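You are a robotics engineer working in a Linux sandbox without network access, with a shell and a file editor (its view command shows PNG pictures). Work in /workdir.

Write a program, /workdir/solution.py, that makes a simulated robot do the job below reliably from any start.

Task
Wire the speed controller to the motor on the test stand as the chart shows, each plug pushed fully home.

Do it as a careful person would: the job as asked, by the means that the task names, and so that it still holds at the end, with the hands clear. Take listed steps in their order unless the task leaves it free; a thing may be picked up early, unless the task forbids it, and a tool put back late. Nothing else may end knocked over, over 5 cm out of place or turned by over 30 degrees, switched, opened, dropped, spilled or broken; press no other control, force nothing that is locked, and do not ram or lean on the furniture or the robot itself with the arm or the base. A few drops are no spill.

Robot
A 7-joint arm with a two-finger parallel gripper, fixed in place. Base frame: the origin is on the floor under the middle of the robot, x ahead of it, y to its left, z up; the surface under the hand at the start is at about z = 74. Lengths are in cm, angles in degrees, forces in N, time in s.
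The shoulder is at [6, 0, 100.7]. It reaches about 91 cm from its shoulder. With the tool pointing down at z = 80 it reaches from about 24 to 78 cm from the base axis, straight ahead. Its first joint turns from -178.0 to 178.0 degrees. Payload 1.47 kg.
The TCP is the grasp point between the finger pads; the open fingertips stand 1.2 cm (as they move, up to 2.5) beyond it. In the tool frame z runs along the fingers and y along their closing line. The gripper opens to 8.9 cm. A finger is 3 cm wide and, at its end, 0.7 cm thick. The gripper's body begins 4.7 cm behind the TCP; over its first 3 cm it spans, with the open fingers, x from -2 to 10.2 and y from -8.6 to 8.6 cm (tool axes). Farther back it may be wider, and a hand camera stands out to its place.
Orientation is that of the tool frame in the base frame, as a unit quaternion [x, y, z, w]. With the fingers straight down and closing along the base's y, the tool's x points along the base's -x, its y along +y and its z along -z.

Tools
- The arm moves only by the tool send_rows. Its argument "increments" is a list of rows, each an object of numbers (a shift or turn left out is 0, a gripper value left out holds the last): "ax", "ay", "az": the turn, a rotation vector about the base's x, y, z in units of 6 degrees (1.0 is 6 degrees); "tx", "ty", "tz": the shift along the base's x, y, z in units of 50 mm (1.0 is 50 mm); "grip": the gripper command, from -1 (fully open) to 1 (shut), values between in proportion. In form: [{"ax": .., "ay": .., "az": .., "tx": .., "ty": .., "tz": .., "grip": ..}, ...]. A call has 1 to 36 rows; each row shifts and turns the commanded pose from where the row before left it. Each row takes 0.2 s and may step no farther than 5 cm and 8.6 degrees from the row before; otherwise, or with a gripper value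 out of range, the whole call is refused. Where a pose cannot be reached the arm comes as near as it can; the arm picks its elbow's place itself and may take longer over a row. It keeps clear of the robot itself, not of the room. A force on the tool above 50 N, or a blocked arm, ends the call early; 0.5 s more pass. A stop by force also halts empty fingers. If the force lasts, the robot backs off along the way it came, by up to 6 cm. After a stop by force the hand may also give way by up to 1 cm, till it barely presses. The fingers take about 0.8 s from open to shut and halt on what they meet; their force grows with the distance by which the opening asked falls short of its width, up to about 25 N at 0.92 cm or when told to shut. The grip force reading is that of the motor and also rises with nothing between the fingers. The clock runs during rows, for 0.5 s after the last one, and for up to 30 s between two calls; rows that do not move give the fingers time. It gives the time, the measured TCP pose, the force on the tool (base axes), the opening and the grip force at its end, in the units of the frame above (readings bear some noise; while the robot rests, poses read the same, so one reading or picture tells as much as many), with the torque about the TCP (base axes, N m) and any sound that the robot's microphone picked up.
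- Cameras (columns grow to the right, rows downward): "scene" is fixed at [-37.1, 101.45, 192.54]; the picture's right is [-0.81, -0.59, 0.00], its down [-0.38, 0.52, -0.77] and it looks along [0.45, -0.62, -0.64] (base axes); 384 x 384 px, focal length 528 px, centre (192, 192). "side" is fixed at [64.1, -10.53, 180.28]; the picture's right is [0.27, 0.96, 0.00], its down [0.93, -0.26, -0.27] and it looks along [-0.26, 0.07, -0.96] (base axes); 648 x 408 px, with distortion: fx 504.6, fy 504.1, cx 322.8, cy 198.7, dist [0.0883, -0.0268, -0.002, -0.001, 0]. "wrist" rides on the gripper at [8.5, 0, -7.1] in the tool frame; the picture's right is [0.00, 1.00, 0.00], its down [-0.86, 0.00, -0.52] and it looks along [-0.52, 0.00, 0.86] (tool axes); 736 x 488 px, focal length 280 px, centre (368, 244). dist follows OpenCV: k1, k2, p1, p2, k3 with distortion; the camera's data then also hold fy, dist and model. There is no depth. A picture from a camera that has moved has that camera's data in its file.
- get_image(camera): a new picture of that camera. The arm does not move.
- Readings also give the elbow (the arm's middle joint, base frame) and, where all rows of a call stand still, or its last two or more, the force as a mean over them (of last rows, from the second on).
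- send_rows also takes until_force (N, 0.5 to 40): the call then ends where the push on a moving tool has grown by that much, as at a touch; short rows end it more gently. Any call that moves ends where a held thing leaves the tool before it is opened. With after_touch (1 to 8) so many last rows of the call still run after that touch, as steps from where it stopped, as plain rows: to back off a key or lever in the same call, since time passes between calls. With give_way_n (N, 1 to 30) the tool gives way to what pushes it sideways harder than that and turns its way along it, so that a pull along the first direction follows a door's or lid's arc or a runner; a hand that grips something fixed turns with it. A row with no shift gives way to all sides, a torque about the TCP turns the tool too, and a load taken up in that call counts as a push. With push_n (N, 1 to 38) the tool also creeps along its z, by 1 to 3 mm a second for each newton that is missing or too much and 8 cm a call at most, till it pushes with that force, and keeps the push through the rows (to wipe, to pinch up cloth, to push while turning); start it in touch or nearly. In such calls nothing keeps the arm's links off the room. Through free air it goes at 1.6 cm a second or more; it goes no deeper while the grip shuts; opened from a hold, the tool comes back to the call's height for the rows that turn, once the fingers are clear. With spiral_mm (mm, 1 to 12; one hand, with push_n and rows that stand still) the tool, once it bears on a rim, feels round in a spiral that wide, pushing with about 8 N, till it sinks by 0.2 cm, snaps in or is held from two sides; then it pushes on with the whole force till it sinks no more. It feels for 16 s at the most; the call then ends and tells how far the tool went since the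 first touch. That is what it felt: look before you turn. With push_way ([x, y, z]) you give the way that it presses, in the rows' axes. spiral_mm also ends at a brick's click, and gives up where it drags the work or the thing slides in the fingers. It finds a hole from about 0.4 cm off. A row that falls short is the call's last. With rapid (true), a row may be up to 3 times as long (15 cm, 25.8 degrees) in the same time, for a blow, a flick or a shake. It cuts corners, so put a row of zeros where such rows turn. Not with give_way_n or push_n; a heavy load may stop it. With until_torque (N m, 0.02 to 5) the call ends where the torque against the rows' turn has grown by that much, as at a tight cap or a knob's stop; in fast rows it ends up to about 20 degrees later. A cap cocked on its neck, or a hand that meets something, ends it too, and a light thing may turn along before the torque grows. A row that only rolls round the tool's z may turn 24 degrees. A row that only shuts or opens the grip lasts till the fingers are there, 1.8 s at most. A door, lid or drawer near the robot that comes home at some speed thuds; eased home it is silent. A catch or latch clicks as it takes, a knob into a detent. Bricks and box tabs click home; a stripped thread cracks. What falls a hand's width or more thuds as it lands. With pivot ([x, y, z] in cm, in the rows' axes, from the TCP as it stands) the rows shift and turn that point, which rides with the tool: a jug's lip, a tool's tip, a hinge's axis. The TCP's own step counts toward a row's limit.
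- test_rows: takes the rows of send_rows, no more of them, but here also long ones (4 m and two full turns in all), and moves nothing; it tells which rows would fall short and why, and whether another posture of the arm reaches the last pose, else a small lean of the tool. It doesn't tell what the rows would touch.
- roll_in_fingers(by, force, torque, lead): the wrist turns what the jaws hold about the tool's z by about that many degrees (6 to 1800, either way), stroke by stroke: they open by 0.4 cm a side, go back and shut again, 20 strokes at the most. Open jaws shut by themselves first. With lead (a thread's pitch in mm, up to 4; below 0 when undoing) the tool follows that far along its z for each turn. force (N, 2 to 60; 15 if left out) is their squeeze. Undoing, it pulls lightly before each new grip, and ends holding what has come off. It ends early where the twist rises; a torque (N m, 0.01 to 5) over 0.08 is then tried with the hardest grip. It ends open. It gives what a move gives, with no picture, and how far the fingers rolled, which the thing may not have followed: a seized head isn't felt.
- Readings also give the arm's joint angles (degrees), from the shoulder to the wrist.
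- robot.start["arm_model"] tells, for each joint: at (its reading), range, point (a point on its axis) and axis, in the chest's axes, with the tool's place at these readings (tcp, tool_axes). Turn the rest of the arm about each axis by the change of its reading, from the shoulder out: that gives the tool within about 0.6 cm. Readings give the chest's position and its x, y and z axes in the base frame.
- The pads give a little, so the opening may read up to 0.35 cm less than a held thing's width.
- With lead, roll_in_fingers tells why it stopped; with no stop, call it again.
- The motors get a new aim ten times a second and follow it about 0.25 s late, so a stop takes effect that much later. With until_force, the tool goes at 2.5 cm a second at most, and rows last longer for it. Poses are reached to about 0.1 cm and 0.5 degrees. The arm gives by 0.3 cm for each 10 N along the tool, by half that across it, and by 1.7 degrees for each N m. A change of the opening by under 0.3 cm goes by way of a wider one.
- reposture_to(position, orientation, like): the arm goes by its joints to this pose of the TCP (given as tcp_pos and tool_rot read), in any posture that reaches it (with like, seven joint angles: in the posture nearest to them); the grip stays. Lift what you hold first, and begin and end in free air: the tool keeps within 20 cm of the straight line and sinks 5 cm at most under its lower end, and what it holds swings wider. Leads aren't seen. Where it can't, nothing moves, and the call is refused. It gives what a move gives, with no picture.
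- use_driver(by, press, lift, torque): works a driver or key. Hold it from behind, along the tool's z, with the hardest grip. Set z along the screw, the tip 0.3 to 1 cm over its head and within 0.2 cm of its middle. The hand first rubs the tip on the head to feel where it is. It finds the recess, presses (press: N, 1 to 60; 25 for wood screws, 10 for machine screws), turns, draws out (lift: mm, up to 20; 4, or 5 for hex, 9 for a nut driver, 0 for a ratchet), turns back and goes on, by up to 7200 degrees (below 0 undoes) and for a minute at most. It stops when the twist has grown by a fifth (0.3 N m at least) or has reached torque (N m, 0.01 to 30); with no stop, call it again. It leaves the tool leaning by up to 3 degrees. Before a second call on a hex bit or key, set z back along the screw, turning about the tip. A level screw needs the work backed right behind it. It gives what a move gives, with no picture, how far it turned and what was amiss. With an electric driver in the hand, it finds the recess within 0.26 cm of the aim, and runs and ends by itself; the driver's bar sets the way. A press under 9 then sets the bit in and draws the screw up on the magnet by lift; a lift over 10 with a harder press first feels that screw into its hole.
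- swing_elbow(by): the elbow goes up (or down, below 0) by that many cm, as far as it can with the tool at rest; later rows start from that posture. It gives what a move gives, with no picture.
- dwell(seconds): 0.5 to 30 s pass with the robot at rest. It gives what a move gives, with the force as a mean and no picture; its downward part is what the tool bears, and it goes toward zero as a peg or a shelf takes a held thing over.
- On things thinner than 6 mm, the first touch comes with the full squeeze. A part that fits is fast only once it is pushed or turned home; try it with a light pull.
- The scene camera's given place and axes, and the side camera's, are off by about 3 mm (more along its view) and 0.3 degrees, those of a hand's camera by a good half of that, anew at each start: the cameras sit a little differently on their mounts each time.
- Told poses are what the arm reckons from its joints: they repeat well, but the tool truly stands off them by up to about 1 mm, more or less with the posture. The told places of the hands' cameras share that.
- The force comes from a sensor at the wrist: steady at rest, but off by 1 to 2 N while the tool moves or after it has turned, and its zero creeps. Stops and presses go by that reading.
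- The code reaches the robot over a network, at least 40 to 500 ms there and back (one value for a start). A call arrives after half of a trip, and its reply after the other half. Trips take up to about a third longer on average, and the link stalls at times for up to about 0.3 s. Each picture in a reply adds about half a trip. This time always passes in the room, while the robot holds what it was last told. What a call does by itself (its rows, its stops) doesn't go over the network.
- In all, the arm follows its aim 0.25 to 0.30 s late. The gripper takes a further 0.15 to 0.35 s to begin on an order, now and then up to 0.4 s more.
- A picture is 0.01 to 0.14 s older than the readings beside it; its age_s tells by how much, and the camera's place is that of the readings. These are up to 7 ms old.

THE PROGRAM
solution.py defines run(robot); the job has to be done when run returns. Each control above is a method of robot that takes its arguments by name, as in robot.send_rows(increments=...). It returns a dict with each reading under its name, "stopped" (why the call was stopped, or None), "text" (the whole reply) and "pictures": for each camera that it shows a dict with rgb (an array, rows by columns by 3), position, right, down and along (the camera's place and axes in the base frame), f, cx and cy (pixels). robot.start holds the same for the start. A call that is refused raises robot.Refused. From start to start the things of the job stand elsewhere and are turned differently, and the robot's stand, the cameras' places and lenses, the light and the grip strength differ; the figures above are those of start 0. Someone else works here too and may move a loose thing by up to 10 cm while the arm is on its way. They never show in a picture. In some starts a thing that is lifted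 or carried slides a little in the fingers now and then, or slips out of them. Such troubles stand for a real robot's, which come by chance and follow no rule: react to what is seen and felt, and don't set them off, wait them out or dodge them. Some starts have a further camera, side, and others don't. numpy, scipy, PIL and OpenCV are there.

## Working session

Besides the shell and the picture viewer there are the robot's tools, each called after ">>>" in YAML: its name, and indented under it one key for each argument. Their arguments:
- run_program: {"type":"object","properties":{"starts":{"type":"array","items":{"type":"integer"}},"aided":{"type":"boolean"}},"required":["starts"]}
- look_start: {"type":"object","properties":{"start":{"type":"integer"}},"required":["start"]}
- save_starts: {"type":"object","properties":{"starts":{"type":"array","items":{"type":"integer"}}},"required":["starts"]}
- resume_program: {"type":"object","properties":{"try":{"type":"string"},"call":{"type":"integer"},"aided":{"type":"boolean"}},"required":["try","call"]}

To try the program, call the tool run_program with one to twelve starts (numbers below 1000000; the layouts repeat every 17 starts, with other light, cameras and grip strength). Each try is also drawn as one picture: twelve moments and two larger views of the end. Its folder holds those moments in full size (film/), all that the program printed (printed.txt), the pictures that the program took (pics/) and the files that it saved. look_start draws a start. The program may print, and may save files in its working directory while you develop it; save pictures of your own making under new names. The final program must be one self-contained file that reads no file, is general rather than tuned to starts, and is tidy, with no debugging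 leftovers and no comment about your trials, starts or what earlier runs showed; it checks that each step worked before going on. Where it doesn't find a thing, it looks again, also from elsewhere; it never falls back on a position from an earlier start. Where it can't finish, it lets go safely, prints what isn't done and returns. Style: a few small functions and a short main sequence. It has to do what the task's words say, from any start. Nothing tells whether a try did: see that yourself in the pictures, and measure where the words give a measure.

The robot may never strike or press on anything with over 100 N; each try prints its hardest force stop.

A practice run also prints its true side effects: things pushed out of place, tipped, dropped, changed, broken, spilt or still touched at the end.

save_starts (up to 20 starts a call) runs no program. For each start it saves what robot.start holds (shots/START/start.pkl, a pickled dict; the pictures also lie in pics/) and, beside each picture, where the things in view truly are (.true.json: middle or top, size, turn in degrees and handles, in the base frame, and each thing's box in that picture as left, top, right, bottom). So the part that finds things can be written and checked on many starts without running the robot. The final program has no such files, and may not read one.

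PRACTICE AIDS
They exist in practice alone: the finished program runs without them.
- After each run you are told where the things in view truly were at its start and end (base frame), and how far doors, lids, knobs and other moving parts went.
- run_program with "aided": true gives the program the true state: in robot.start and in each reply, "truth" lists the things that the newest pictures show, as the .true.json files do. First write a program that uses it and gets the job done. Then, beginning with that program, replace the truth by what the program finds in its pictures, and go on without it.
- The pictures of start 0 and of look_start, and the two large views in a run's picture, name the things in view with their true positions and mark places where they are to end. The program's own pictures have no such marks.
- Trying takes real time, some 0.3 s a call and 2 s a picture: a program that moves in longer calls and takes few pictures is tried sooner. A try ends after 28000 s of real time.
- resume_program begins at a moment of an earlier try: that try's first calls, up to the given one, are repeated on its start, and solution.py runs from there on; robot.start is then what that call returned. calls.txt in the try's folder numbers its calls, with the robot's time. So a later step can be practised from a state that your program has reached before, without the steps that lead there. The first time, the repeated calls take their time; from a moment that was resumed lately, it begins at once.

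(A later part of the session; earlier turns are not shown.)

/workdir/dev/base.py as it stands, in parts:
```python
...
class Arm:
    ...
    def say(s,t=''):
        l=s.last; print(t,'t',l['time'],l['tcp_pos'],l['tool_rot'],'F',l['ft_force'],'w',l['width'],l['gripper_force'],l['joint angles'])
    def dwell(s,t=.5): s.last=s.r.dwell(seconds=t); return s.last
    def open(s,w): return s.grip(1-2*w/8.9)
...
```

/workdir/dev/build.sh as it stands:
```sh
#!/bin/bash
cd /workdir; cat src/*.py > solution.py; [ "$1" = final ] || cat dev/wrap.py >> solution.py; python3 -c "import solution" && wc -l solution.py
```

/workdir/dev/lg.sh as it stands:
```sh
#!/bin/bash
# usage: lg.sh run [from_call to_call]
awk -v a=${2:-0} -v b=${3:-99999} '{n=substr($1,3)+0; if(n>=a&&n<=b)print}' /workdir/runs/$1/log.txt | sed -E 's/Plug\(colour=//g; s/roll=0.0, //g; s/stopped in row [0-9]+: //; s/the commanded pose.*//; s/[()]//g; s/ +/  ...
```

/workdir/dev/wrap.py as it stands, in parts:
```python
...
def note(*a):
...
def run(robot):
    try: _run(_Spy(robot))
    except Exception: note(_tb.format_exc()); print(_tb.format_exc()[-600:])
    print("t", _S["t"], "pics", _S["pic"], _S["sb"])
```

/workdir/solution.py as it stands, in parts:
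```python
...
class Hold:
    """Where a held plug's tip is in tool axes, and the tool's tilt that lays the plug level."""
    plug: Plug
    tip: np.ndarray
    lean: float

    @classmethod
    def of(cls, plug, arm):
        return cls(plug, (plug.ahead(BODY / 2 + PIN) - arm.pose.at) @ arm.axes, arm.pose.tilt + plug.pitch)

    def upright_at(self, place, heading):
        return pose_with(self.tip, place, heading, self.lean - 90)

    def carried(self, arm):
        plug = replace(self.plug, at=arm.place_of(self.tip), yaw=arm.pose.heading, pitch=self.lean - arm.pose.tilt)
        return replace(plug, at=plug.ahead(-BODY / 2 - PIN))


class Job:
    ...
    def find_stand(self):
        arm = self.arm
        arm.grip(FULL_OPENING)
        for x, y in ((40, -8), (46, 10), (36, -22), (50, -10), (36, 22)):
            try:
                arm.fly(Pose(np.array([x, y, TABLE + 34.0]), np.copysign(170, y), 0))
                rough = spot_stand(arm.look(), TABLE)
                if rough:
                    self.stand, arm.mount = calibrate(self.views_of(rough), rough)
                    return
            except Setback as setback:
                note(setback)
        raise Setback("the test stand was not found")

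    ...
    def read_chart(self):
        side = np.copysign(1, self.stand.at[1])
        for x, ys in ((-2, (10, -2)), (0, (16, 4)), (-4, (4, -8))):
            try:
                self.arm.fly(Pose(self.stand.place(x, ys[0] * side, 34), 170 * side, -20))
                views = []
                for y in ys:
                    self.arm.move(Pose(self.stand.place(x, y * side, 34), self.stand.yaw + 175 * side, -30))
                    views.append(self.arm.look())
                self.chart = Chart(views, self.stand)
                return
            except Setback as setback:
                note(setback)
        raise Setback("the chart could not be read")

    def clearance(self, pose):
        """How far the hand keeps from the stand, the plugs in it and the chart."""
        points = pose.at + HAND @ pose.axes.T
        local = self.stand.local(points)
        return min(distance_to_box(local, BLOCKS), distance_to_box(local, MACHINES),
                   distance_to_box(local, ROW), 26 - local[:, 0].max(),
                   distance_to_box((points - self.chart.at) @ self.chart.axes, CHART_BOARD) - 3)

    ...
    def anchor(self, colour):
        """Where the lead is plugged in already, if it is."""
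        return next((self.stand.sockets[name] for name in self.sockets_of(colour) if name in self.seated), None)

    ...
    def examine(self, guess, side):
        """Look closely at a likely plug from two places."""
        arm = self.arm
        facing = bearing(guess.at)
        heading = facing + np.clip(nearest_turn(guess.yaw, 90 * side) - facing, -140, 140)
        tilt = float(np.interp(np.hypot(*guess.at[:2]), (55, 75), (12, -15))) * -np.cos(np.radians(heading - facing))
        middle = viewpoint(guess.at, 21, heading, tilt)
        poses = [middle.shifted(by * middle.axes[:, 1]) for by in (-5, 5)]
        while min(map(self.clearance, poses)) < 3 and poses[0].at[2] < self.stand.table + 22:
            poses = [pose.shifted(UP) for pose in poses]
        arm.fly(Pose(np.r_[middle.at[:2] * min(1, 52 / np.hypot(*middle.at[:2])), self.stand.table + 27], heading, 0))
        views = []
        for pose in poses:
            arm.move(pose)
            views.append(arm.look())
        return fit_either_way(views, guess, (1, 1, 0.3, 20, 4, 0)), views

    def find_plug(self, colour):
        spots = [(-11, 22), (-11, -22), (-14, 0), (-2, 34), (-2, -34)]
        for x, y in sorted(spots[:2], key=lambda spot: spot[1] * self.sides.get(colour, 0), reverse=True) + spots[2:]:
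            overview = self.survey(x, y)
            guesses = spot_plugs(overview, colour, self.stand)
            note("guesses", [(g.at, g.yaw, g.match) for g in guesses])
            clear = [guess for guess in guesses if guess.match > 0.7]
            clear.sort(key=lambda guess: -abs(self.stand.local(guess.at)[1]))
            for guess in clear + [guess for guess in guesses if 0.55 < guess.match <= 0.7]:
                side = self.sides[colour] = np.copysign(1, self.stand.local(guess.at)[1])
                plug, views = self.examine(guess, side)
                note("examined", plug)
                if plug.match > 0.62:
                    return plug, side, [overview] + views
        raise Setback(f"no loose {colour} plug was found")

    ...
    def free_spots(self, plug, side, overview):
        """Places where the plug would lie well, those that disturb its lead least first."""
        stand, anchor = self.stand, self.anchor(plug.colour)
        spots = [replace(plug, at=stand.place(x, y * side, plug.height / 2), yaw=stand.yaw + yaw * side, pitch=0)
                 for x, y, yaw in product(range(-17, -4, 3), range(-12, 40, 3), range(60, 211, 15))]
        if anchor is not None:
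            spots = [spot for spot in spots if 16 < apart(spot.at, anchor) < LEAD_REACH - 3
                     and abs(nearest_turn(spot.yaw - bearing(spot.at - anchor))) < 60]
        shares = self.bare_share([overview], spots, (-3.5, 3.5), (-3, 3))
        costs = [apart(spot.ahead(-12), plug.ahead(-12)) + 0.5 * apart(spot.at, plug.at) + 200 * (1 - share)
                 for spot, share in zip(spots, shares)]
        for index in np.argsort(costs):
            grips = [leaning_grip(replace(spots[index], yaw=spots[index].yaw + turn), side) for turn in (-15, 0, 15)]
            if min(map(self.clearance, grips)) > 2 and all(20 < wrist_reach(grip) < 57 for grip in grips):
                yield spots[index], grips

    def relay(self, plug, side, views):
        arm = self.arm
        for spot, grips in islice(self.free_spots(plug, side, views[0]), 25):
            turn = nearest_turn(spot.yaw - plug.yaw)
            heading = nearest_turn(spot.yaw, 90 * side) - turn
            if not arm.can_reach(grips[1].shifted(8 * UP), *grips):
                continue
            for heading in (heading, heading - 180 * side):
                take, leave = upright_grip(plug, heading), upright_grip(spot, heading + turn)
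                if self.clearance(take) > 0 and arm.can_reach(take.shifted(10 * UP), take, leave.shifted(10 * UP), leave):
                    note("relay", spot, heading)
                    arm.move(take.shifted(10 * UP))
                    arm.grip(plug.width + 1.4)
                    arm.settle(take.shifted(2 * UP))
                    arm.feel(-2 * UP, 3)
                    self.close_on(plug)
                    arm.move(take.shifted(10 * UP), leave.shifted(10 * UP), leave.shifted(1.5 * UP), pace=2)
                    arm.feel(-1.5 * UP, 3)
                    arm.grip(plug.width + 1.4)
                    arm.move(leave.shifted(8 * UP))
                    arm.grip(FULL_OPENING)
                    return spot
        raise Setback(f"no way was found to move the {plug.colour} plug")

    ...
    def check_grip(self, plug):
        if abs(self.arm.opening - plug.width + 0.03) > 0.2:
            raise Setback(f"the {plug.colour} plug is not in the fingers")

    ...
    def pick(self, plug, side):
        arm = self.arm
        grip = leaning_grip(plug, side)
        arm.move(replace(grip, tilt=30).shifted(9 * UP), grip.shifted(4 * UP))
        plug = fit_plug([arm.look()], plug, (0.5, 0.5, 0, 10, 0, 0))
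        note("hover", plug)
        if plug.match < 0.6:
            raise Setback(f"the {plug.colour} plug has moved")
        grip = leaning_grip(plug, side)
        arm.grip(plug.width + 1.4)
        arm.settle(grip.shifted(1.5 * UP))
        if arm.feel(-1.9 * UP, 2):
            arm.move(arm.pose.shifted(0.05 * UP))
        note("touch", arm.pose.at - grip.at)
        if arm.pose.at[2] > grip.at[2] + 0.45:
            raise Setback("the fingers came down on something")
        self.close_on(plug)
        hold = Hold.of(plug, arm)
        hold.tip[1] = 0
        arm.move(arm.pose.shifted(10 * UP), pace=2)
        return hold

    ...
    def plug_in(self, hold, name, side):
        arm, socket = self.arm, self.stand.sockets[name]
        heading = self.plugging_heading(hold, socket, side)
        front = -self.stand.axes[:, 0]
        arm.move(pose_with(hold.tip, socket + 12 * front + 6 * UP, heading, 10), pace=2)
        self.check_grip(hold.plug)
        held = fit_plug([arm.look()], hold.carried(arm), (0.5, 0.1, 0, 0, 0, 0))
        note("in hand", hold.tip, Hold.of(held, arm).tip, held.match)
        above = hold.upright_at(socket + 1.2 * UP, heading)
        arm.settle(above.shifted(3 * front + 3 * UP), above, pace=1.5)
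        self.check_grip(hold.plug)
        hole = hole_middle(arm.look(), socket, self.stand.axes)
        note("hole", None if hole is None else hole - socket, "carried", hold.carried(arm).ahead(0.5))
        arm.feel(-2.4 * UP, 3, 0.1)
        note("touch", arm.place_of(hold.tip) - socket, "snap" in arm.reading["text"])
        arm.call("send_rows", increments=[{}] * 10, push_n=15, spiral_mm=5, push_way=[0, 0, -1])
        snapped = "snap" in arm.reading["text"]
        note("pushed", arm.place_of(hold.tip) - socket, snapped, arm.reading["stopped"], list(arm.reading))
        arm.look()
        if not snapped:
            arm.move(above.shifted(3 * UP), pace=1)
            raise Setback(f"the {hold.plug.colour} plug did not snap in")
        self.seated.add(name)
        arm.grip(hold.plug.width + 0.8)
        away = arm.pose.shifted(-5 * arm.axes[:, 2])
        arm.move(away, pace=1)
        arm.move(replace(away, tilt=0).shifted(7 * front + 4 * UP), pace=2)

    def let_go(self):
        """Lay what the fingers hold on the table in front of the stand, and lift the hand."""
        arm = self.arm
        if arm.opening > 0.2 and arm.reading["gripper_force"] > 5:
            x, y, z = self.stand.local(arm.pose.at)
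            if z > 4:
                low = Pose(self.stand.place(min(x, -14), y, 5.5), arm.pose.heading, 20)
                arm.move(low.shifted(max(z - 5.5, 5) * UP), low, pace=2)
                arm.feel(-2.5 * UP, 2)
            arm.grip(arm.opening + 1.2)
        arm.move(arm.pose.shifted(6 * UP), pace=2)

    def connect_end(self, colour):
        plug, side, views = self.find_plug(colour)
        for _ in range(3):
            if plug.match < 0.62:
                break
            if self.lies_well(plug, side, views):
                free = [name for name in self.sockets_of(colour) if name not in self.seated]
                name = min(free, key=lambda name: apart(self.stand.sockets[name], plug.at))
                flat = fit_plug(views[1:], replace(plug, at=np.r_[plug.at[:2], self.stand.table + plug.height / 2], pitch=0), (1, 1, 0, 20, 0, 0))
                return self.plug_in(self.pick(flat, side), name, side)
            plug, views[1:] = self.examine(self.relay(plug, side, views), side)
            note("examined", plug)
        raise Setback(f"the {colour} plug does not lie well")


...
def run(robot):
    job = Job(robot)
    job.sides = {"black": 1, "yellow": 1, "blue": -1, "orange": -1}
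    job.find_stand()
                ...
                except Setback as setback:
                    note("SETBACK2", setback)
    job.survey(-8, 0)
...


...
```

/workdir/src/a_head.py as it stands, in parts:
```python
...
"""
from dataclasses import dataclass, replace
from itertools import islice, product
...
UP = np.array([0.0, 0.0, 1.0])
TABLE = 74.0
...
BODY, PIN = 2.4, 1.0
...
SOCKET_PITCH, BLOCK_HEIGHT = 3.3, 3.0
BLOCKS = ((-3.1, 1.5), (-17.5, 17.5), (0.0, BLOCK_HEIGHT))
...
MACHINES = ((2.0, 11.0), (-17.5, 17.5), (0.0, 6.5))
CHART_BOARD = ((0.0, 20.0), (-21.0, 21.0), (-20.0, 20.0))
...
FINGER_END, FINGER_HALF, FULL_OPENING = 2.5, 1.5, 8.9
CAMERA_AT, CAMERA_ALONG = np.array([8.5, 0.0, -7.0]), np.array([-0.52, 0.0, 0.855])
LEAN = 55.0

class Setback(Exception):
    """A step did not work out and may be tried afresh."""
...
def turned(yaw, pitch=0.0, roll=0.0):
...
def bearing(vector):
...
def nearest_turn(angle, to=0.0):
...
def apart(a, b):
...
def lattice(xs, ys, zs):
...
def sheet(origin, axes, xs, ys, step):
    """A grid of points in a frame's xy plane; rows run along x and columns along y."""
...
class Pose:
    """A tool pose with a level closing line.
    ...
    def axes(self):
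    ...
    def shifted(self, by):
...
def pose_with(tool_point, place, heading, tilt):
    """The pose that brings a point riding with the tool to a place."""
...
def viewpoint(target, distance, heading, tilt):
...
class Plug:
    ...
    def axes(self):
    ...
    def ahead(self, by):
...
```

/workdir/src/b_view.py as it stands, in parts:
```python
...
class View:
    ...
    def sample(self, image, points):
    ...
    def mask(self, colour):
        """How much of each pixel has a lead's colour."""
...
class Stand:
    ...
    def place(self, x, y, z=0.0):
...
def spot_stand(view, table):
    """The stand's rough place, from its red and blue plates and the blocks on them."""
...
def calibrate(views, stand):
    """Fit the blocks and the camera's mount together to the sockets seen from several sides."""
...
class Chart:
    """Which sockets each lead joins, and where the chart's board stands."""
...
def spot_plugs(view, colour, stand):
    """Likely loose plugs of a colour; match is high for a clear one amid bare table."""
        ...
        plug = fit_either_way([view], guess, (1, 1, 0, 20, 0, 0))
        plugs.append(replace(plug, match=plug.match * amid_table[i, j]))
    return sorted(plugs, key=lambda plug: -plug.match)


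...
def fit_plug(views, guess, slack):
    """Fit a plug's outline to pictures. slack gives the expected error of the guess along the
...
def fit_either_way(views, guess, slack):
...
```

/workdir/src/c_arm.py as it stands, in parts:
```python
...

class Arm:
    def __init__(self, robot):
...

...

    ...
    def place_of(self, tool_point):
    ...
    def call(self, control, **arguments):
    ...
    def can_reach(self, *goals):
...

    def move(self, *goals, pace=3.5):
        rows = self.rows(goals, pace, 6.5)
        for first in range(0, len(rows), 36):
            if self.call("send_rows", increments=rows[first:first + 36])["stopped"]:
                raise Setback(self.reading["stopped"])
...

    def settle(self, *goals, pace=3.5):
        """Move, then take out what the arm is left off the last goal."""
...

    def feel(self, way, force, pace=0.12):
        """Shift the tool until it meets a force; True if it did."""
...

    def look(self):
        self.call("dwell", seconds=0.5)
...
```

```bash
cd /workdir && python3 - <<'E'
s=open('src/c_arm.py').read()
a=s.index('    def move(self'); b=s.index('    def settle')
s=s[:a]+'''    def is_at(self, goal):
        here = self.pose
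        return apart(here.at, goal.at) < 1 and np.hypot(here.heading - goal.heading, here.tilt - goal.tilt) < 5

    def move(self, *goals, pace=3.5):
        rows = self.rows(goals, pace, 7)
        for first in range(0, len(rows), 36):
            if self.call("send_rows", increments=rows[first:first + 36])["stopped"]:
                raise Setback(self.reading["stopped"])
        if not self.is_at(goals[-1]):
            raise Setback("the arm fell short")

'''+s[b:]
a=s.index('    def fly'); b=s.index('    def look')
s=s[:a]+'''    def straighten(self, goal):
        """Go to a pose by the joints, with the elbow as nearly upright as it can be."""
        facing = bearing(goal.at)
        self.call("reposture_to", position=goal.at.tolist(),
                  orientation=Rotation.from_matrix(goal.axes).as_quat().tolist(),
                  like=[facing, -20, 0, 120, 0, 70, float(np.clip(facing - goal.heading, -160, 160))])

    def fly(self, goal):
        """Rise, and cross over to a pose high above the table."""
        here = self.pose
        if here.at[2] < goal.at[2] - 4:
            with suppress(Setback):
                self.move(here.shifted(4 * UP), over(here, goal.at[2]), pace=4.5)
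        for _ in range(2):
            with suppress(Setback):
                self.move(goal, pace=4.5)
            if not self.is_at(goal) or abs(self.reading["joint angles"][2]) > 35:
                with suppress(Setback):
                    self.straighten(goal)
            if self.is_at(goal):
                return
            self.straighten(over(self.pose, goal.at[2]))
        raise Setback("the arm found no way across")

    def grip(self, opening):
        if abs(opening - self.opening) > 0.2:
            self.call("send_rows", increments=[{"grip": 1 - 2 * opening / FULL_OPENING}, {}])

'''+s[b:]
s=s.replace('''class Arm:''','''def over(pose, z):
    """An easy pose at a height, about over the given one."""
    facing, radius = bearing(pose.at), np.clip(np.hypot(*pose.at[:2]), 30, 54)
    return Pose(turned(facing) @ [radius, 0, z], np.clip(pose.heading, facing - 150, facing + 150), 0)


def likely_in_reach(pose):
    wrist = pose.at + pose.axes @ WRIST - SHOULDER
    return 19 < np.linalg.norm(wrist) < 66 and abs(pose.heading - bearing(wrist)) < 205


class Arm:''')
open('src/c_arm.py','w').write(s)
s=open('src/a_head.py').read()
s=s.replace("from dataclasses","from contextlib import suppress\nfrom dataclasses").replace("LEAN = 55.0","WRIST, SHOULDER = np.array([0.0, 0.0, -24.7]), np.array([6.0, 0.0, 100.7])\nLEANS = (55, 45)")
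open('src/a_head.py','w').write(s)
s=open('src/b_view.py').read()
s=s.replace('''        plugs.append(replace(plug, match=plug.match * amid_table[i, j]))
''','''        if all(apart(plug.at, other.at) > 0.8 for other in plugs):
            plugs.append(replace(plug, match=plug.match * amid_table[i, j]))
''')
open('src/b_view.py','w').write(s)
E
cat > src/d_plan.py <<'E'
# ---------------------------------------------------------------- planning

def hand_points(opening):
    """Points on the hand's outside, in tool axes; all but the fingers have some room to spare."""
    gap = opening / 2
    half = np.concatenate([
        lattice((-1.45, 0, 1.45), (gap, gap + 0.7), (2.4, 1, -1)),
        lattice((-0.85, 0.85), (gap + 1.3,), (1.8, 0.5, -1)),
        lattice((-1.9, 0, 1.9), (gap, gap + 2.4), (-2.5,)),
        lattice((-2.2, 0, 2.2), (0, 2, 4, gap + 4.8), (-4.7,)),
        lattice((-4.3, 0, 4.3), (0, 1.7, 3.4, 5, 6.8), (-6.7, -9, -11, -13, -16)),
        lattice((-6.3,), (0, 1, 2.1), (-7.4, -9, -11, -12.5)),
        lattice((7, 9, 10.4), (0, 1.5, 3), (-5.5, -7.5, -9.5)),
        lattice((-6, 0, 6), (0, 3, 6), (-20, -26, -32)),
    ])
    return np.r_[half, half * [1, -1, 1]]


def distance_to_box(points, box):
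    low, high = np.transpose(box)
    return np.maximum(low - points, points - high).max(axis=1).min()


def grip_on(plug, side, lean):
    """The grip with the hand leaning back over the lead; it leaves the body's front edge free."""
    pose = Pose(plug.at, nearest_turn(plug.yaw, 90 * side), lean - plug.pitch)
    along, _, up = turned(plug.yaw, plug.pitch).T
    front, rear = (pose.axes @ [x, 0, FINGER_END] for x in (FINGER_HALF, -FINGER_HALF))
    return pose.shifted((BODY / 2 - FREE_EDGE - along @ front) * along + (-plug.height / 2 - up @ rear) * up)


def easy_side(plug):
    """The way round that the wrist winds up less to face along a plug."""
    return np.copysign(1, nearest_turn(plug.yaw - bearing(plug.at)))


FREE_EDGE = 0.25


@dataclass
class Hold:
    """Where a held plug's tip is in tool axes, and the tool's tilt that lays the plug level."""
    plug: Plug
    tip: np.ndarray
    lean: float

    @classmethod
    def of(cls, plug, pose):
        return cls(plug, (plug.ahead(BODY / 2 + PIN) - pose.at) @ pose.axes * [1, 0, 1], pose.tilt + plug.pitch)

    @property
    def free_length(self):
        """How far the tip stands out past the fingers."""
        return (self.tip - [FINGER_HALF, 0, FINGER_END]) @ turned(0, -self.lean)[:, 0]

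    def upright_at(self, place, heading):
        return pose_with(self.tip, place, heading, self.lean - 90)

    def carried(self, pose):
        plug = replace(self.plug, at=pose.at + pose.axes @ self.tip, yaw=pose.heading, pitch=self.lean - pose.tilt)
        return replace(plug, at=plug.ahead(-BODY / 2 - PIN))


class Job:
    def __init__(self, robot):
        self.arm = Arm(robot)
        self.stand = self.chart = None
        self.seated = set()

    # ------------------------------------------------------------ the bench

    def find_stand(self):
        arm = self.arm
        arm.grip(FULL_OPENING)
        side = np.copysign(1, arm.pose.heading)
        for x, y in ((40, -4), (46, 10), (36, -22), (50, -10), (36, 22)):
            try:
                arm.fly(over(Pose(np.array([x, y, 0.0]), 180 * side, 0), TABLE + 34))
                rough = spot_stand(arm.look(), TABLE)
                if rough:
                    self.stand, arm.mount = calibrate(self.views_of(rough), rough)
                    return
            except Setback as setback:
                note("SETBACK", setback)
        raise Setback("the test stand was not found")

    def views_of(self, stand):
        side, views = np.copysign(1, stand.at[1]), []
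        self.arm.fly(Pose(stand.place(-6, 0, 32), 0, 10))
        for y, heading, tilt in ((0, 0, 18), (8, 90, 0), (2, 155, 10), (6, 165, -20)):
            self.arm.move(viewpoint(stand.place(0, y * side, BLOCK_HEIGHT), 25, stand.yaw + heading * side, tilt))
            views.append(self.arm.look())
        return views

    def read_chart(self):
        side = np.copysign(1, self.stand.at[1])
        for x, ys in ((-2, (10, -2)), (0, (16, 4)), (-4, (4, -8))):
            try:
                poses = [Pose(self.stand.place(x, y * side, 34), self.stand.yaw + 170 * side, -30) for y in ys]
                self.arm.fly(over(poses[0], poses[0].at[2]))
                views = []
                for pose in poses:
                    self.arm.move(pose)
                    views.append(self.arm.look())
                self.chart = Chart(views, self.stand)
                return
            except Setback as setback:
                note("SETBACK", setback)
        raise Setback("the chart could not be read")

    def clearance(self, pose, opening):
        """How far the hand keeps from the stand, the plugs in it and the chart."""
        points = pose.at + hand_points(opening) @ pose.axes.T
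        local = self.stand.local(points)
        return min(distance_to_box(local, BLOCKS), distance_to_box(local, MACHINES), 26 - local[:, 0].max(),
                   distance_to_box((points - self.chart.at) @ self.chart.axes, CHART_BOARD) - 3,
                   *(distance_to_box(points - self.stand.sockets[name], ((-1, 1), (-1, 1), (0, 4)))
                     for name in self.seated))

    def sockets_of(self, colour):
        return list(self.chart.wiring[colour].items())

    def anchor(self, colour):
        """Where the lead is plugged in already, if it is."""
        return next((self.stand.sockets[name] for name in self.sockets_of(colour) if name in self.seated), None)

    def can_follow(self, poses):
        if not all(map(likely_in_reach, poses)):
            return False
        if abs(poses[0].heading - self.arm.pose.heading) > 120:
            self.arm.fly(over(poses[0], self.stand.table + 27))
        return self.arm.can_reach(*poses)

    # ------------------------------------------------------------ finding a plug

    def survey(self, x, y):
        self.arm.grip(FULL_OPENING)
        self.arm.fly(pose_with(CAMERA_AT, self.stand.place(x, y, 38), self.stand.yaw, 20))
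        return self.arm.look()

    def examine(self, guess):
        """Look closely at a likely plug from two places."""
        arm, table = self.arm, self.stand.table
        facing = bearing(guess.at)
        swing = np.clip(nearest_turn(guess.yaw - facing), -140, 140)
        tilt = float(np.interp(np.hypot(*guess.at[:2]), (55, 75), (12, -15))) * -np.cos(np.radians(swing))
        middle = viewpoint(guess.at, 21, facing + swing, tilt)
        poses = [middle.shifted(by * middle.axes[:, 1]) for by in (-5, 5)]
        while min(self.clearance(pose, FULL_OPENING) for pose in poses) < 3 and poses[0].at[2] < table + 22:
            poses = [pose.shifted(UP) for pose in poses]
        if apart(arm.pose.at, guess.at) > 20 or abs(arm.pose.heading - middle.heading) > 90:
            arm.fly(over(middle, table + 27))
        views = []
        for pose in poses:
            arm.move(pose)
            views.append(arm.look())
        plug = fit_either_way(views, guess, (1, 1, 1, 20, 20, 0))
        resting = table + plug.height / 2 + BODY / 2 * abs(plug.axes[2, 0])
        if plug.at[2] < resting:
            plug = fit_plug(views, replace(plug, at=np.r_[plug.at[:2], resting]), (1, 1, 0, 20, 0, 0))
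        note("examined", plug, self.stand.local(plug.at))
        return plug, views

    def find_plug(self, colour):
        spots = [(-9, 20), (-9, -20), (-12, 0), (-2, 34), (-2, -34)]
        spots = sorted(spots[:2], key=lambda spot: spot[1] * self.sides.get(colour, 0), reverse=True) + spots[2:]
        anchor = self.anchor(colour)
        if anchor is not None:
            spots = [(-5, 6 * self.sides[colour])] + spots[:2]
        for x, y in spots:
            overview = self.survey(x, y)
            guesses = spot_plugs(overview, colour, self.stand)
            note("guesses", [(self.stand.local(g.at)[:2], round(g.yaw), g.match) for g in guesses if g.match > .45])
            clear = [guess for guess in guesses if guess.match > 0.62][:2]
            clear.sort(key=lambda guess: abs(self.stand.local(guess.at)[1]) * (-1 if colour == "black" and STRATEGY[1] else 1))
            for guess in clear + [guess for guess in guesses if 0.5 < guess.match <= 0.62]:
                plug, views = self.examine(guess)
                if plug.match > 0.6:
                    return plug, [overview] + views
        raise Setback(f"no loose {colour} plug was found")

    def share(self, images, spots, xs, ys):
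        """For each spot, how much of a patch of table round it is marked in some (view, image)."""
        points = np.array([sheet(np.r_[spot.at[:2], self.stand.table], turned(spot.yaw), xs, ys, 0.25).reshape(-1, 3)
                           for spot in spots])
        return np.max([view.sample(image, points) for view, image in images], axis=0).mean(axis=1)

    def has_room(self, plug, views):
        bare, flank = [(view, view.bare(self.stand)) for view in views], plug.width / 2
        room = min(self.share(bare, [plug], (-2.0, 1.0), ys)[0]
                   for ys in ((flank + 0.5, flank + 1.5), (-flank - 1.5, -flank - 0.5)))
        note("room", room)
        return room > 0.9

    # ------------------------------------------------------------ moving a plug to a free spot

    def free_spots(self, plug, side, overview):
        """Places where the plug would lie well, those that disturb its lead least first."""
        stand, anchor = self.stand, self.anchor(plug.colour)
        spots = [replace(plug, at=stand.place(x, y, plug.height / 2), yaw=stand.yaw + yaw * side, pitch=0)
                 for x, y, yaw in product(range(-18, -3, 2), range(-40, 41, 2), range(60, 211, 15))]
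        if anchor is not None:
            spots = [spot for spot in spots if 13 < apart(spot.at[:2], anchor[:2]) < 19.5]
        spots.sort(key=lambda spot: apart(spot.ahead(-12), plug.ahead(-12)) + 0.4 * apart(spot.at, plug.at))

        def lies_well(spot):
            grips = [grip_on(replace(spot, yaw=spot.yaw + turn), side, LEANS[0]) for turn in (-10, 10)]
            return all(likely_in_reach(grip) and self.clearance(grip, 3) > 0.8 for grip in grips)

        spots = list(islice(filter(lies_well, spots), 150))
        if not spots:
            return []
        others = sum(overview.mask(colour) for colour in self.chart.wiring if colour != plug.colour)
        costs = (np.array([apart(spot.ahead(-12), plug.ahead(-12)) + 0.4 * apart(spot.at, plug.at) for spot in spots])
                 - 60 * self.share([(overview, overview.bare(stand))], spots, (-3, 3), (-3, 3))
                 + 200 * self.share([(overview, others)], spots, (-8, 4), (-6, 6)))
        return [spots[index] for index in np.argsort(costs)]

    def relay(self, plug, name, overview):
        arm, opening = self.arm, plug.width + 1.5
        for side in (easy_side(plug), -easy_side(plug)):
            lean = max((0, 15, -15), key=lambda lean: min(self.clearance(grip_on(plug, side, lean), opening), 1))
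            take = grip_on(plug, side, lean).shifted(0.35 * UP + 0.4 * plug.axes[:, 0])
            note("take", side, lean, self.clearance(take, opening))
            if self.clearance(take, opening) < 0 or not self.can_follow([take.shifted(8 * UP), take]):
                continue
            for spot in self.free_spots(plug, side, overview)[:40]:
                leave = grip_on(spot, side, lean).shifted(0.35 * UP + 0.4 * spot.axes[:, 0])
                if not (self.plan(spot, name, [side], LEANS[:1], 10) and arm.can_reach(take, leave)):
                    continue
                note("relay", self.stand.local(spot.at), spot.yaw)
                arm.move(take.shifted(8 * UP))
                arm.grip(opening)
                arm.settle(take.shifted(1.5 * UP))
                arm.feel(-1.5 * UP, 3)
                if arm.pose.at[2] > take.at[2] + 0.4:
                    raise Setback("the fingers came down on something")
                arm.grip(0)
                self.check_grip(plug)
                arm.move(take.shifted(0.8 * UP), leave.shifted(0.8 * UP), pace=1.5)
                arm.feel(-0.8 * UP, 2)
                arm.grip(opening)
                arm.move(leave.shifted(8 * UP))
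                arm.grip(FULL_OPENING)
                return spot
        raise Setback(f"no way was found to move the {plug.colour} plug")

    def check_grip(self, plug):
        if not min(plug.section) - 0.25 < self.arm.opening < np.hypot(*plug.section) + 0.1:
            raise Setback(f"the {plug.colour} plug is not in the fingers")

    # ------------------------------------------------------------ plugging in

    def route(self, hold, name, heading, start):
        """The poses that take a held plug to a stop in front of a socket."""
        stand = self.stand
        lane = max(-17, 27 - stand.at[0])
        y_from, y_to = stand.local(start.at)[1], stand.local(stand.sockets[name])[1]
        lifted = start.shifted(8 * UP)
        stop = pose_with(hold.tip, stand.place(lane + 2, y_to, 9), heading, 10)
        if abs(y_to - y_from) < 15:
            return [lifted, stop]
        swing = start.heading + (heading - start.heading) / 3
        return [lifted, pose_with(hold.tip, stand.place(lane, y_from + (y_to - y_from) / 3, 8), swing, 25), stop]

    def approach(self, hold, name, heading):
        above = hold.upright_at(self.stand.sockets[name] + 1.2 * UP, heading)
        return [above.shifted(3 * UP - 3 * self.stand.axes[:, 0]), above]

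    def plan(self, plug, name, sides, leans, spare=0):
        """A grip on the plug and a heading at the socket that the hand has room and reach for."""
        for lean, side in product(leans, sides):
            grip = grip_on(plug, side, lean)
            hold = Hold.of(plug, grip)
            if self.clearance(grip, plug.width + 1.5) < 0.1:
                continue
            across_row = plug.colour == "black" and not plug.on_edge
            for heading in self.stand.yaw + side * np.array((90, -90) if across_row else (180, 170, 160, 150)):
                home = hold.upright_at(self.stand.sockets[name] - PIN * UP, heading)
                poses = [grip.shifted(8 * UP), replace(grip, heading=grip.heading + (spare + 3) * side),
                         *self.route(hold, name, heading, grip), *self.approach(hold, name, heading),
                         replace(home, heading=heading + 4 * side)]
                if self.clearance(home, plug.width) > 0 and self.can_follow(poses):
                    return grip, heading
        return None

    def measure(self, hold):
        """See how far the plug stands out of the fingers."""
        self.check_grip(hold.plug)
        plug = fit_plug([self.arm.look()], hold.carried(self.arm.pose), (0.5, 0.1, 0, 0, 0, 0))
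        seen = Hold.of(plug, self.arm.pose)
        note("in hand", hold.free_length, seen.free_length, plug.match, self.arm.opening)
        return seen if plug.match > 0.55 else hold

    def pick(self, plug, grip):
        arm = self.arm
        arm.move(replace(grip, tilt=grip.tilt / 2).shifted(9 * UP))
        arm.grip(plug.width + 1.5)
        arm.settle(grip.shifted(5 * UP), grip.shifted(1.5 * UP), pace=2)
        if arm.feel(-2.4 * UP, 2):
            arm.move(arm.pose.shifted(0.05 * UP))
        note("touch", arm.pose.at - grip.at)
        if arm.pose.at[2] > grip.at[2] + 0.45:
            raise Setback("the fingers came down on something")
        arm.grip(0)
        return self.measure(Hold.of(plug, grip))

    def plug_in(self, hold, name, heading):
        arm, socket = self.arm, self.stand.sockets[name]
        arm.move(*self.route(hold, name, heading, arm.pose), pace=2)
        hold = self.measure(hold)
        before, above = self.approach(hold, name, heading)
        arm.settle(before, above, pace=1.5)
        self.check_grip(hold.plug)
        arm.feel(-2.4 * UP, 3, 0.1)
        note("rim", arm.place_of(hold.tip) - socket, "snap" in arm.reading["text"])
        arm.call("send_rows", increments=[{}] * 10, push_n=15, spiral_mm=5, push_way=[0, 0, -1])
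        snapped = "snap" in arm.reading["text"]
        note("pushed", name, arm.place_of(hold.tip) - socket, snapped)
        arm.look()
        if not snapped:
            arm.move(above.shifted(3 * UP), pace=1)
            raise Setback(f"the {hold.plug.colour} plug did not snap in")
        self.seated.add(name)
        arm.grip(arm.opening + 0.8)
        away = arm.pose.shifted(-5 * arm.axes[:, 2])
        arm.move(away, pace=1)
        arm.move(replace(away, tilt=-10).shifted(-5 * self.stand.axes[:, 0] + 8 * UP), pace=2)

    def let_go(self):
        """Lay what the fingers hold on the table in front of the stand, and lift the hand."""
        arm = self.arm
        if arm.opening > 0.2 and arm.reading["gripper_force"] > 5:
            x, y, z = self.stand.local(arm.pose.at)
            if z > 4:
                low = Pose(self.stand.place(min(x, -14), y, 5.5), arm.pose.heading, 20)
                arm.move(low.shifted(max(z - 5.5, 5) * UP), low, pace=2)
                arm.feel(-2.5 * UP, 2)
            arm.grip(arm.opening + 1.2)
        arm.move(arm.pose.shifted(6 * UP), pace=2)

    def connect_end(self, colour):
        plug, views = self.find_plug(colour)
        free = [name for name in self.sockets_of(colour) if name not in self.seated]
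        far = colour == "black" or STRATEGY[0]
        name = (max if far else min)(free, key=lambda name: apart(self.stand.sockets[name], plug.at))
        for _ in range(3):
            side = easy_side(plug)
            plan = self.has_room(plug, views[1:]) and self.plan(plug, name, (side, -side), LEANS)
            note("plan", plan)
            if plan:
                return self.plug_in(self.pick(plug, plan[0]), name, plan[1])
            plug, views[1:] = self.examine(self.relay(plug, name, views[0]))
            if plug.match < 0.6:
                break
        raise Setback(f"the {colour} plug does not lie well")


STRATEGY = [1, 1]


def run(robot):
    job = Job(robot)
    job.sides = {"black": 1, "yellow": 1, "blue": -1, "orange": -1}
    job.find_stand()
    job.read_chart()
    note(job.stand.blocks, job.stand.top, job.arm.mount, job.chart.wiring, job.chart.at, job.chart.axes[:, 0])
    rng = np.random.default_rng()
    STRATEGY[:] = rng.random() < 0.6, rng.random() < 0.5
    note("strategy", STRATEGY)
    for colour in ("black", "blue", "yellow", "orange"):
        for attempt in range(5):
            if set(job.sockets_of(colour)) <= job.seated:
                break
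            try:
                note("=====", colour, attempt)
                job.connect_end(colour)
            except Setback as setback:
                note("SETBACK", setback)
                try:
                    job.let_go()
                except Setback as setback:
                    note("SETBACK2", setback)
    job.survey(-4, 0)
    print(STRATEGY, len(job.seated), "seated")
E
sed -i 's/print("t", _S\["t"\], "pics", _S\["pic"\], _S\["sb"\])/print("pics", _S["pic"], "setbacks", len(_S["sb"]))/' dev/wrap.py; dev/build.sh
```

```text
1005 solution.py
```

>>> run_program:
  starts: [0,1,6,8,9,12,14,15]
  aided: true

```text
start 0: the program ran to its end; ended at 626 s after 358 calls; force stops 0; side effects: none; picture: runs/006_start0/film.png
truly, at the start (base frame, cm): motor lead middle [41.4, -27.1, 74.3]; bullet plug middle [29.6, -24.8, 74.5], turned -91.0 degrees; bullet plug middle [29.5, -29.0, 74.5], turned -91.0 degrees; motor lead middle [43.6, 29.4, 74.3]; bullet plug middle [33.1, 35.5, 74.5], turned -112.0 degrees; bullet plug middle [31.9, 31.4, 74.5], turned -112.0 degrees; motor lead middle [54.1, -36.4, 74.3]; bullet plug middle [43.2, -41.4, 74.5], turned -55.0 degrees; bullet plug middle [45.6, -44.8, 74.5], turned -55.0 degrees; sensor lead middle [44.3, 19.8, 74.3]; sensor plug middle [32.6, 18.6, 74.5], turned -74.0 degrees; sensor plug middle [33.5, 14.5, 74.5], turned -72.0 degrees
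truly, at the end (base frame, cm): motor lead middle [47.0, -1.8, 79.2]; bullet plug middle [46.1, -12.3, 77.7], turned -89.0 degrees; bullet plug middle [46.1, 11.9, 77.7], turned 20.0 degrees; motor lead middle [46.5, -2.1, 80.1]; bullet plug middle [46.1, -15.6, 77.7], turned 160.0 degrees; bullet plug middle [46.1, 8.6, 77.7], turned -89.0 degrees; motor lead middle [46.2, -6.7, 85.4]; bullet plug middle [46.1, -18.9, 77.7], turned -90.0 degrees; bullet plug middle [46.0, 5.4, 77.8], turned 0.0 degrees; sensor lead middle [44.3, 19.8, 74.3]; sensor plug middle [32.6, 18.6, 74.5], turned -74.0 degrees; sensor plug middle [33.5, 14.5, 74.5], turned -72.0 degrees; wiring chart middle [71.3, -15.7, 87.3], turned -90.0 degrees
[False, True] 6 seated
pics 61 setbacks 5

start 1: the program ran to its end; ended at 642 s after 399 calls; force stops 0; side effects: none; picture: runs/006_start1/film.png
truly, at the start (base frame, cm): motor lead middle [43.3, -17.8, 76.9]; bullet plug middle [32.3, -17.3, 74.5], turned -81.0 degrees; bullet plug middle [33.0, -21.5, 74.6], turned -81.0 degrees; motor lead middle [50.7, 34.0, 74.3]; bullet plug middle [41.7, 41.8, 74.5], turned -121.0 degrees; bullet plug middle [39.6, 38.2, 74.5], turned -121.0 degrees; motor lead middle [47.0, -35.8, 74.3]; bullet plug middle [35.1, -35.7, 74.5], turned -80.0 degrees; bullet plug middle [35.8, -39.8, 74.5], turned -80.0 degrees; sensor lead middle [53.7, 18.9, 74.3]; sensor plug middle [43.9, 25.7, 74.5], turned -114.0 degrees; sensor plug middle [42.2, 21.9, 74.5], turned -114.0 degrees; wiring chart middle [65.0, -11.3, 87.3], turned -89.0 degrees
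truly, at the end (base frame, cm): motor lead middle [51.4, 9.5, 78.7]; bullet plug middle [41.1, 12.0, 77.7], turned 89.0 degrees; bullet plug middle [53.4, -5.0, 74.8], turned 8.0 degrees; motor lead middle [45.3, -4.0, 83.8]; bullet plug middle [41.1, 8.7, 77.7], turned 158.0 degrees; bullet plug middle [41.1, -15.7, 77.7], turned -109.0 degrees; motor lead middle [47.0, -35.8, 74.3]; bullet plug middle [35.1, -35.7, 74.5], turned -80.0 degrees; bullet plug middle [35.8, -39.8, 74.5], turned -80.0 degrees; sensor lead middle [53.5, 18.8, 74.3]; sensor plug middle [43.2, 25.0, 74.5], turned -113.0 degrees; sensor plug middle [42.2, 21.9, 74.5], turned -114.0 degrees; wiring chart middle [65.0, -11.3, 87.3], turned -89.0 degrees
[True, True] 3 seated
pics 72 setbacks 15

start 6: the program ran to its end; ended at 754 s after 378 calls; force stops 0; side effects: none; picture: runs/006_start6/film.png
truly, at the start (base frame, cm): motor lead middle [41.2, -27.7, 74.4]; bullet plug middle [31.7, -22.5, 74.5], turned -61.0 degrees; bullet plug middle [33.8, -26.2, 74.5], turned -61.0 degrees; motor lead middle [41.8, 30.8, 74.3]; bullet plug middle [30.2, 33.6, 74.5], turned -94.0 degrees; bullet plug middle [29.9, 29.5, 74.5], turned -94.0 degrees; motor lead middle [56.9, -41.2, 74.3]; bullet plug middle [45.5, -44.8, 74.5], turned -62.0 degrees; bullet plug middle [47.4, -48.6, 74.5], turned -62.0 degrees; sensor lead middle [42.5, 15.6, 74.3]; sensor plug middle [31.3, 11.7, 74.5], turned -61.0 degrees; sensor plug middle [33.3, 8.0, 74.5], turned -61.0 degrees; wiring chart middle [73.7, -10.2, 87.3], turned -77.0 degrees
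truly, at the end (base frame, cm): motor lead middle [44.0, -5.9, 79.1]; bullet plug middle [46.1, -17.3, 77.7], turned -90.0 degrees; bullet plug middle [46.2, 6.9, 77.8], turned -90.0 degrees; motor lead middle [46.5, -7.2, 80.1]; bullet plug middle [46.1, -20.6, 77.7], turned 161.0 degrees; bullet plug middle [46.1, 3.6, 77.8], turned -88.0 degrees; motor lead middle [46.8, -11.7, 85.3]; bullet plug middle [46.1, -23.9, 77.7], turned -90.0 degrees; bullet plug middle [46.2, 0.4, 77.8], turned -1.0 degrees; sensor lead middle [42.5, 15.5, 74.3]; sensor plug middle [31.3, 11.7, 74.5], turned -61.0 degrees; sensor plug middle [33.3, 8.0, 74.5], turned -61.0 degrees; wiring chart middle [73.7, -10.2, 87.3], turned -77.0 degrees
[False, False] 6 seated
pics 63 setbacks 5

start 8: the program ran to its end; ended at 788 s after 436 calls; force stops 0; side effects: none; picture: runs/006_start8/film.png
truly, at the start (base frame, cm): motor lead middle [54.1, -30.3, 74.3]; bullet plug middle [42.5, -27.2, 74.5], turned -95.0 degrees; bullet plug middle [42.2, -31.4, 74.5], turned -95.0 degrees; motor lead middle [54.0, 37.6, 74.3]; bullet plug middle [44.7, 45.1, 74.5], turned -119.0 degrees; bullet plug middle [42.7, 41.4, 74.5], turned -119.0 degrees; motor lead middle [43.3, -37.7, 74.3]; bullet plug middle [32.5, -32.7, 74.5], turned -105.0 degrees; bullet plug middle [31.4, -36.7, 74.5], turned -105.0 degrees; sensor lead middle [41.3, 30.5, 74.3]; sensor plug middle [29.3, 30.3, 74.5], turned -79.0 degrees; sensor plug middle [30.2, 26.2, 74.5], turned -79.0 degrees
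truly, at the end (base frame, cm): motor lead middle [49.5, 1.6, 83.1]; bullet plug middle [46.1, 16.9, 77.7], turned -70.0 degrees; bullet plug middle [46.1, -13.9, 77.8], turned 90.0 degrees; motor lead middle [51.1, 2.2, 82.7]; bullet plug middle [46.1, 13.6, 77.7], turned -90.0 degrees; bullet plug middle [46.1, -7.3, 77.7], turned -120.0 degrees; motor lead middle [50.7, 0.1, 82.4]; bullet plug middle [46.1, 10.3, 77.7], turned -80.0 degrees; bullet plug middle [46.1, -10.6, 77.7], turned -10.0 degrees; sensor lead middle [41.3, 30.5, 74.3]; sensor plug middle [29.3, 30.3, 74.5], turned -79.0 degrees; sensor plug middle [30.2, 26.1, 74.5], turned -79.0 degrees; wiring chart middle [73.8, -8.6, 87.3], turned -89.0 degrees
[True, False] 6 seated
pics 73 setbacks 8

start 9: the program ran to its end; ended at 767 s after 478 calls; force stops 0; side effects: none; picture: runs/006_start9/film.png
truly, at the start (base frame, cm): motor lead middle [52.2, -38.7, 74.3]; bullet plug middle [43.2, -30.7, 74.5], turned -120.0 degrees; bullet plug middle [41.0, -34.5, 74.5], turned -125.0 degrees; motor lead middle [56.5, 42.0, 74.3]; bullet plug middle [45.1, 38.4, 74.5], turned -62.0 degrees; bullet plug middle [47.0, 34.7, 74.5], turned -62.0 degrees; motor lead middle [56.8, -48.4, 74.3]; bullet plug middle [45.3, -45.2, 74.5], turned -96.0 degrees; bullet plug middle [44.9, -48.8, 74.5], turned -95.0 degrees; sensor lead middle [39.8, 29.5, 74.3]; sensor plug middle [28.0, 27.0, 74.5], turned -64.0 degrees; sensor plug middle [29.9, 23.2, 74.5], turned -64.0 degrees
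truly, at the end (base frame, cm): motor lead middle [51.3, -0.5, 83.9]; bullet plug middle [46.1, 11.9, 77.7], turned -80.0 degrees; bullet plug middle [46.1, -12.3, 77.7], turned 1.0 degrees; motor lead middle [50.1, -3.4, 85.9]; bullet plug middle [46.1, 8.6, 77.7], turned -132.0 degrees; bullet plug middle [46.1, -15.6, 77.7], turned -100.0 degrees; motor lead middle [49.9, -6.3, 83.4]; bullet plug middle [46.1, 5.3, 77.7], turned -91.0 degrees; bullet plug middle [46.1, -18.9, 77.7], turned 0.0 degrees; sensor lead middle [40.1, 20.1, 74.3]; sensor plug middle [29.0, 24.9, 74.5], turned -106.0 degrees; sensor plug middle [29.0, 22.8, 74.5], turned -107.0 degrees; wiring chart middle [75.3, -3.4, 87.3], turned -103.0 degrees
[True, False] 6 seated
pics 77 setbacks 7

start 12: the program ran to its end; ended at 1014 s after 590 calls; force stops 0; side effects: none; picture: runs/006_start12/film.png
truly, at the start (base frame, cm): motor lead middle [58.4, -30.1, 74.3]; bullet plug middle [46.4, -28.2, 74.5], turned -82.0 degrees; bullet plug middle [47.0, -32.3, 74.5], turned -82.0 degrees; motor lead middle [66.2, 43.4, 74.3]; bullet plug middle [55.3, 38.3, 74.5], turned -55.0 degrees; bullet plug middle [57.8, 34.9, 74.5], turned -55.0 degrees; motor lead middle [66.9, -47.1, 74.3]; bullet plug middle [55.9, -42.4, 74.5], turned -103.0 degrees; bullet plug middle [55.0, -46.5, 74.5], turned -103.0 degrees; sensor lead middle [72.9, 14.1, 74.3]; sensor plug middle [63.2, 21.0, 74.5], turned -115.0 degrees; sensor plug middle [61.3, 17.2, 74.5], turned -115.0 degrees
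truly, at the end (base frame, cm): motor lead middle [65.4, -5.7, 85.8]; bullet plug middle [61.1, 6.9, 77.7], turned -90.0 degrees; bullet plug middle [61.1, -17.3, 77.8], turned -91.0 degrees; motor lead middle [60.4, -8.3, 80.2]; bullet plug middle [47.6, 2.5, 74.8], turned -128.0 degrees; bullet plug middle [61.1, -20.6, 77.7], turned -89.0 degrees; motor lead middle [66.9, -47.1, 74.3]; bullet plug middle [55.9, -42.4, 74.5], turned -103.0 degrees; bullet plug middle [55.0, -46.5, 74.5], turned -103.0 degrees; sensor lead middle [72.9, 14.1, 74.3]; sensor plug middle [63.2, 21.0, 74.5], turned -115.0 degrees; sensor plug middle [61.3, 17.2, 74.5], turned -115.0 degrees; wiring chart middle [91.3, -10.2, 87.3], turned -82.0 degrees
[True, False] 3 seated
pics 97 setbacks 15

start 14: the program ran to its end; ended at 965 s after 502 calls; force stops 0; side effects: none; picture: runs/006_start14/film.png
truly, at the start (base frame, cm): motor lead middle [49.9, -37.3, 74.3]; bullet plug middle [39.5, -31.2, 74.5], turned -110.0 degrees; bullet plug middle [38.1, -35.2, 74.5], turned -110.0 degrees; motor lead middle [47.1, 24.8, 74.3]; bullet plug middle [37.5, 28.4, 74.5], turned -126.0 degrees; bullet plug middle [35.0, 25.1, 74.5], turned -126.0 degrees; motor lead middle [50.9, -51.4, 74.3]; bullet plug middle [42.7, -42.7, 74.5], turned -126.0 degrees; bullet plug middle [40.2, -46.1, 74.5], turned -126.0 degrees; sensor lead middle [56.4, 20.6, 74.3]; sensor plug middle [44.6, 22.2, 74.5], turned -87.0 degrees; sensor plug middle [44.8, 18.0, 74.5], turned -87.0 degrees
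truly, at the end (base frame, cm): motor lead middle [50.9, -4.8, 84.0]; bullet plug middle [46.1, 6.9, 77.8], turned -58.0 degrees; bullet plug middle [46.1, -17.3, 77.7], turned 0.0 degrees; motor lead middle [49.1, -7.8, 86.4]; bullet plug middle [46.1, 3.6, 77.7], turned -89.0 degrees; bullet plug middle [46.1, -20.6, 77.7], turned -110.0 degrees; motor lead middle [45.6, -46.1, 74.3]; bullet plug middle [33.9, -48.7, 74.5], turned -66.0 degrees; bullet plug middle [34.8, -49.9, 74.5], turned -86.0 degrees; sensor lead middle [55.9, 20.2, 74.3]; sensor plug middle [43.9, 19.6, 74.5], turned -80.0 degrees; sensor plug middle [44.8, 17.9, 74.5], turned -87.0 degrees; wiring chart middle [74.0, -17.0, 87.3], turned -87.0 degrees
[True, True] 4 seated
pics 110 setbacks 11

start 15: the program ran to its end; ended at 1070 s after 568 calls; force stops 0; side effects: none; picture: runs/006_start15/film.png
truly, at the start (base frame, cm): motor lead middle [58.0, -42.4, 74.3]; bullet plug middle [47.7, -36.4, 74.5], turned -87.0 degrees; bullet plug middle [48.0, -40.6, 74.5], turned -87.0 degrees; motor lead middle [55.3, 21.5, 74.3]; bullet plug middle [43.4, 22.4, 74.5], turned -84.0 degrees; bullet plug middle [43.8, 18.3, 74.5], turned -84.0 degrees; motor lead middle [52.1, -58.9, 74.3]; bullet plug middle [40.6, -55.4, 74.5], turned -97.0 degrees; bullet plug middle [40.1, -59.6, 74.5], turned -97.0 degrees; sensor lead middle [65.5, 16.1, 74.3]; sensor plug middle [53.6, 14.9, 74.5], turned -74.0 degrees; sensor plug middle [54.8, 10.9, 74.5], turned -74.0 degrees
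truly, at the end (base frame, cm): motor lead middle [53.6, -16.1, 79.2]; bullet plug middle [56.1, -27.3, 77.7], turned -90.0 degrees; bullet plug middle [56.1, -3.1, 77.7], turned -90.0 degrees; motor lead middle [53.9, -18.0, 82.8]; bullet plug middle [56.1, -30.6, 77.7], turned 160.0 degrees; bullet plug middle [56.1, -6.4, 77.7], turned -90.0 degrees; motor lead middle [59.1, -42.5, 77.7]; bullet plug middle [56.1, -34.0, 77.7], turned -89.0 degrees; bullet plug middle [46.5, -51.4, 74.6], turned -59.0 degrees; sensor lead middle [65.5, 16.1, 74.3]; sensor plug middle [53.6, 14.9, 74.5], turned -74.0 degrees; sensor plug middle [54.8, 10.9, 74.5], turned -74.0 degrees; wiring chart middle [83.4, -15.9, 87.3], turned -94.0 degrees
[False, True] 5 seated
pics 90 setbacks 11
```

```bash
cd /workdir; for s in 0 1 6 8 9 12 14 15; do echo "-- $s"; dev/lg.sh 006_start$s | grep "SETBACK\|HEARD" | grep -v "black"; done; GAM=.7 CROP=130,0,620,290 python3 dev/mont.py 4 0.95 $(for s in 0 1 6 8 9 12 14 15; do ls runs/006_start$s/p*.pkl | tail -1; done)
```

```text
-- 0
-- 1
[c122 p24 t184] SETBACK the held thing left the tool; 
[c157 p27 t224] SETBACK the arm fell short
[c214 p36 t331] SETBACK no loose blue plug was found
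[c232 p41 t358] SETBACK no loose blue plug was found
[c287 p49 t447] SETBACK the arm fell short
[c338 p58 t538] SETBACK no way was found to move the orange plug
[c351 p61 t561] SETBACK no way was found to move the orange plug
[c364 p64 t585] SETBACK no way was found to move the orange plug
[c377 p67 t608] SETBACK no way was found to move the orange plug
[c390 p70 t631] SETBACK no way was found to move the orange plug
-- 6
-- 8
[c271 p48 t487] SETBACK the fingers came down on something
[c295 p51 t528] SETBACK the arm fell short
[c369 p63 t668] SETBACK the arm fell short
-- 9
[c197 p34 t330] SETBACK the blue plug does not lie well
[c323 p53 t522] SETBACK the yellow plug does not lie well
-- 12
[c201 p36 t333] SETBACK the blue plug does not lie well
[c314 p51 t514] SETBACK the yellow plug does not lie well
[c389 p60 t616] SETBACK the yellow plug does not lie well
[c480 p74 t774] SETBACK the yellow plug did not snap in
[c519 p80 t863] SETBACK the yellow plug did not snap in
[c536 p83 t901] SETBACK no way was found to move the orange plug
[c548 p86 t927] SETBACK no way was found to move the orange plug
[c560 p89 t953] SETBACK no way was found to move the orange plug
[c572 p92 t978] SETBACK no way was found to move the orange plug
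[c584 p95 t1002] SETBACK no way was found to move the orange plug
-- 14
[c161 p33 t308] SETBACK the blue plug did not snap in
[c316 p58 t595] SETBACK the orange plug does not lie well
[c363 p71 t690] SETBACK no loose orange plug was found
[c410 p84 t785] SETBACK no loose orange plug was found
[c458 p97 t880] SETBACK no loose orange plug was found
[c498 p108 t958] SETBACK no loose orange plug was found
-- 15
[c183 p30 t336] SETBACK the blue plug does not lie well
[c273 p44 t518] SETBACK the blue plug did not snap in
[c464 p71 t875] SETBACK the orange plug does not lie well
[c539 p82 t1006] SETBACK no way was found to move the orange plug
[c551 p85 t1032] SETBACK no way was found to move the orange plug
[c563 p88 t1058] SETBACK no way was found to move the orange plug
```

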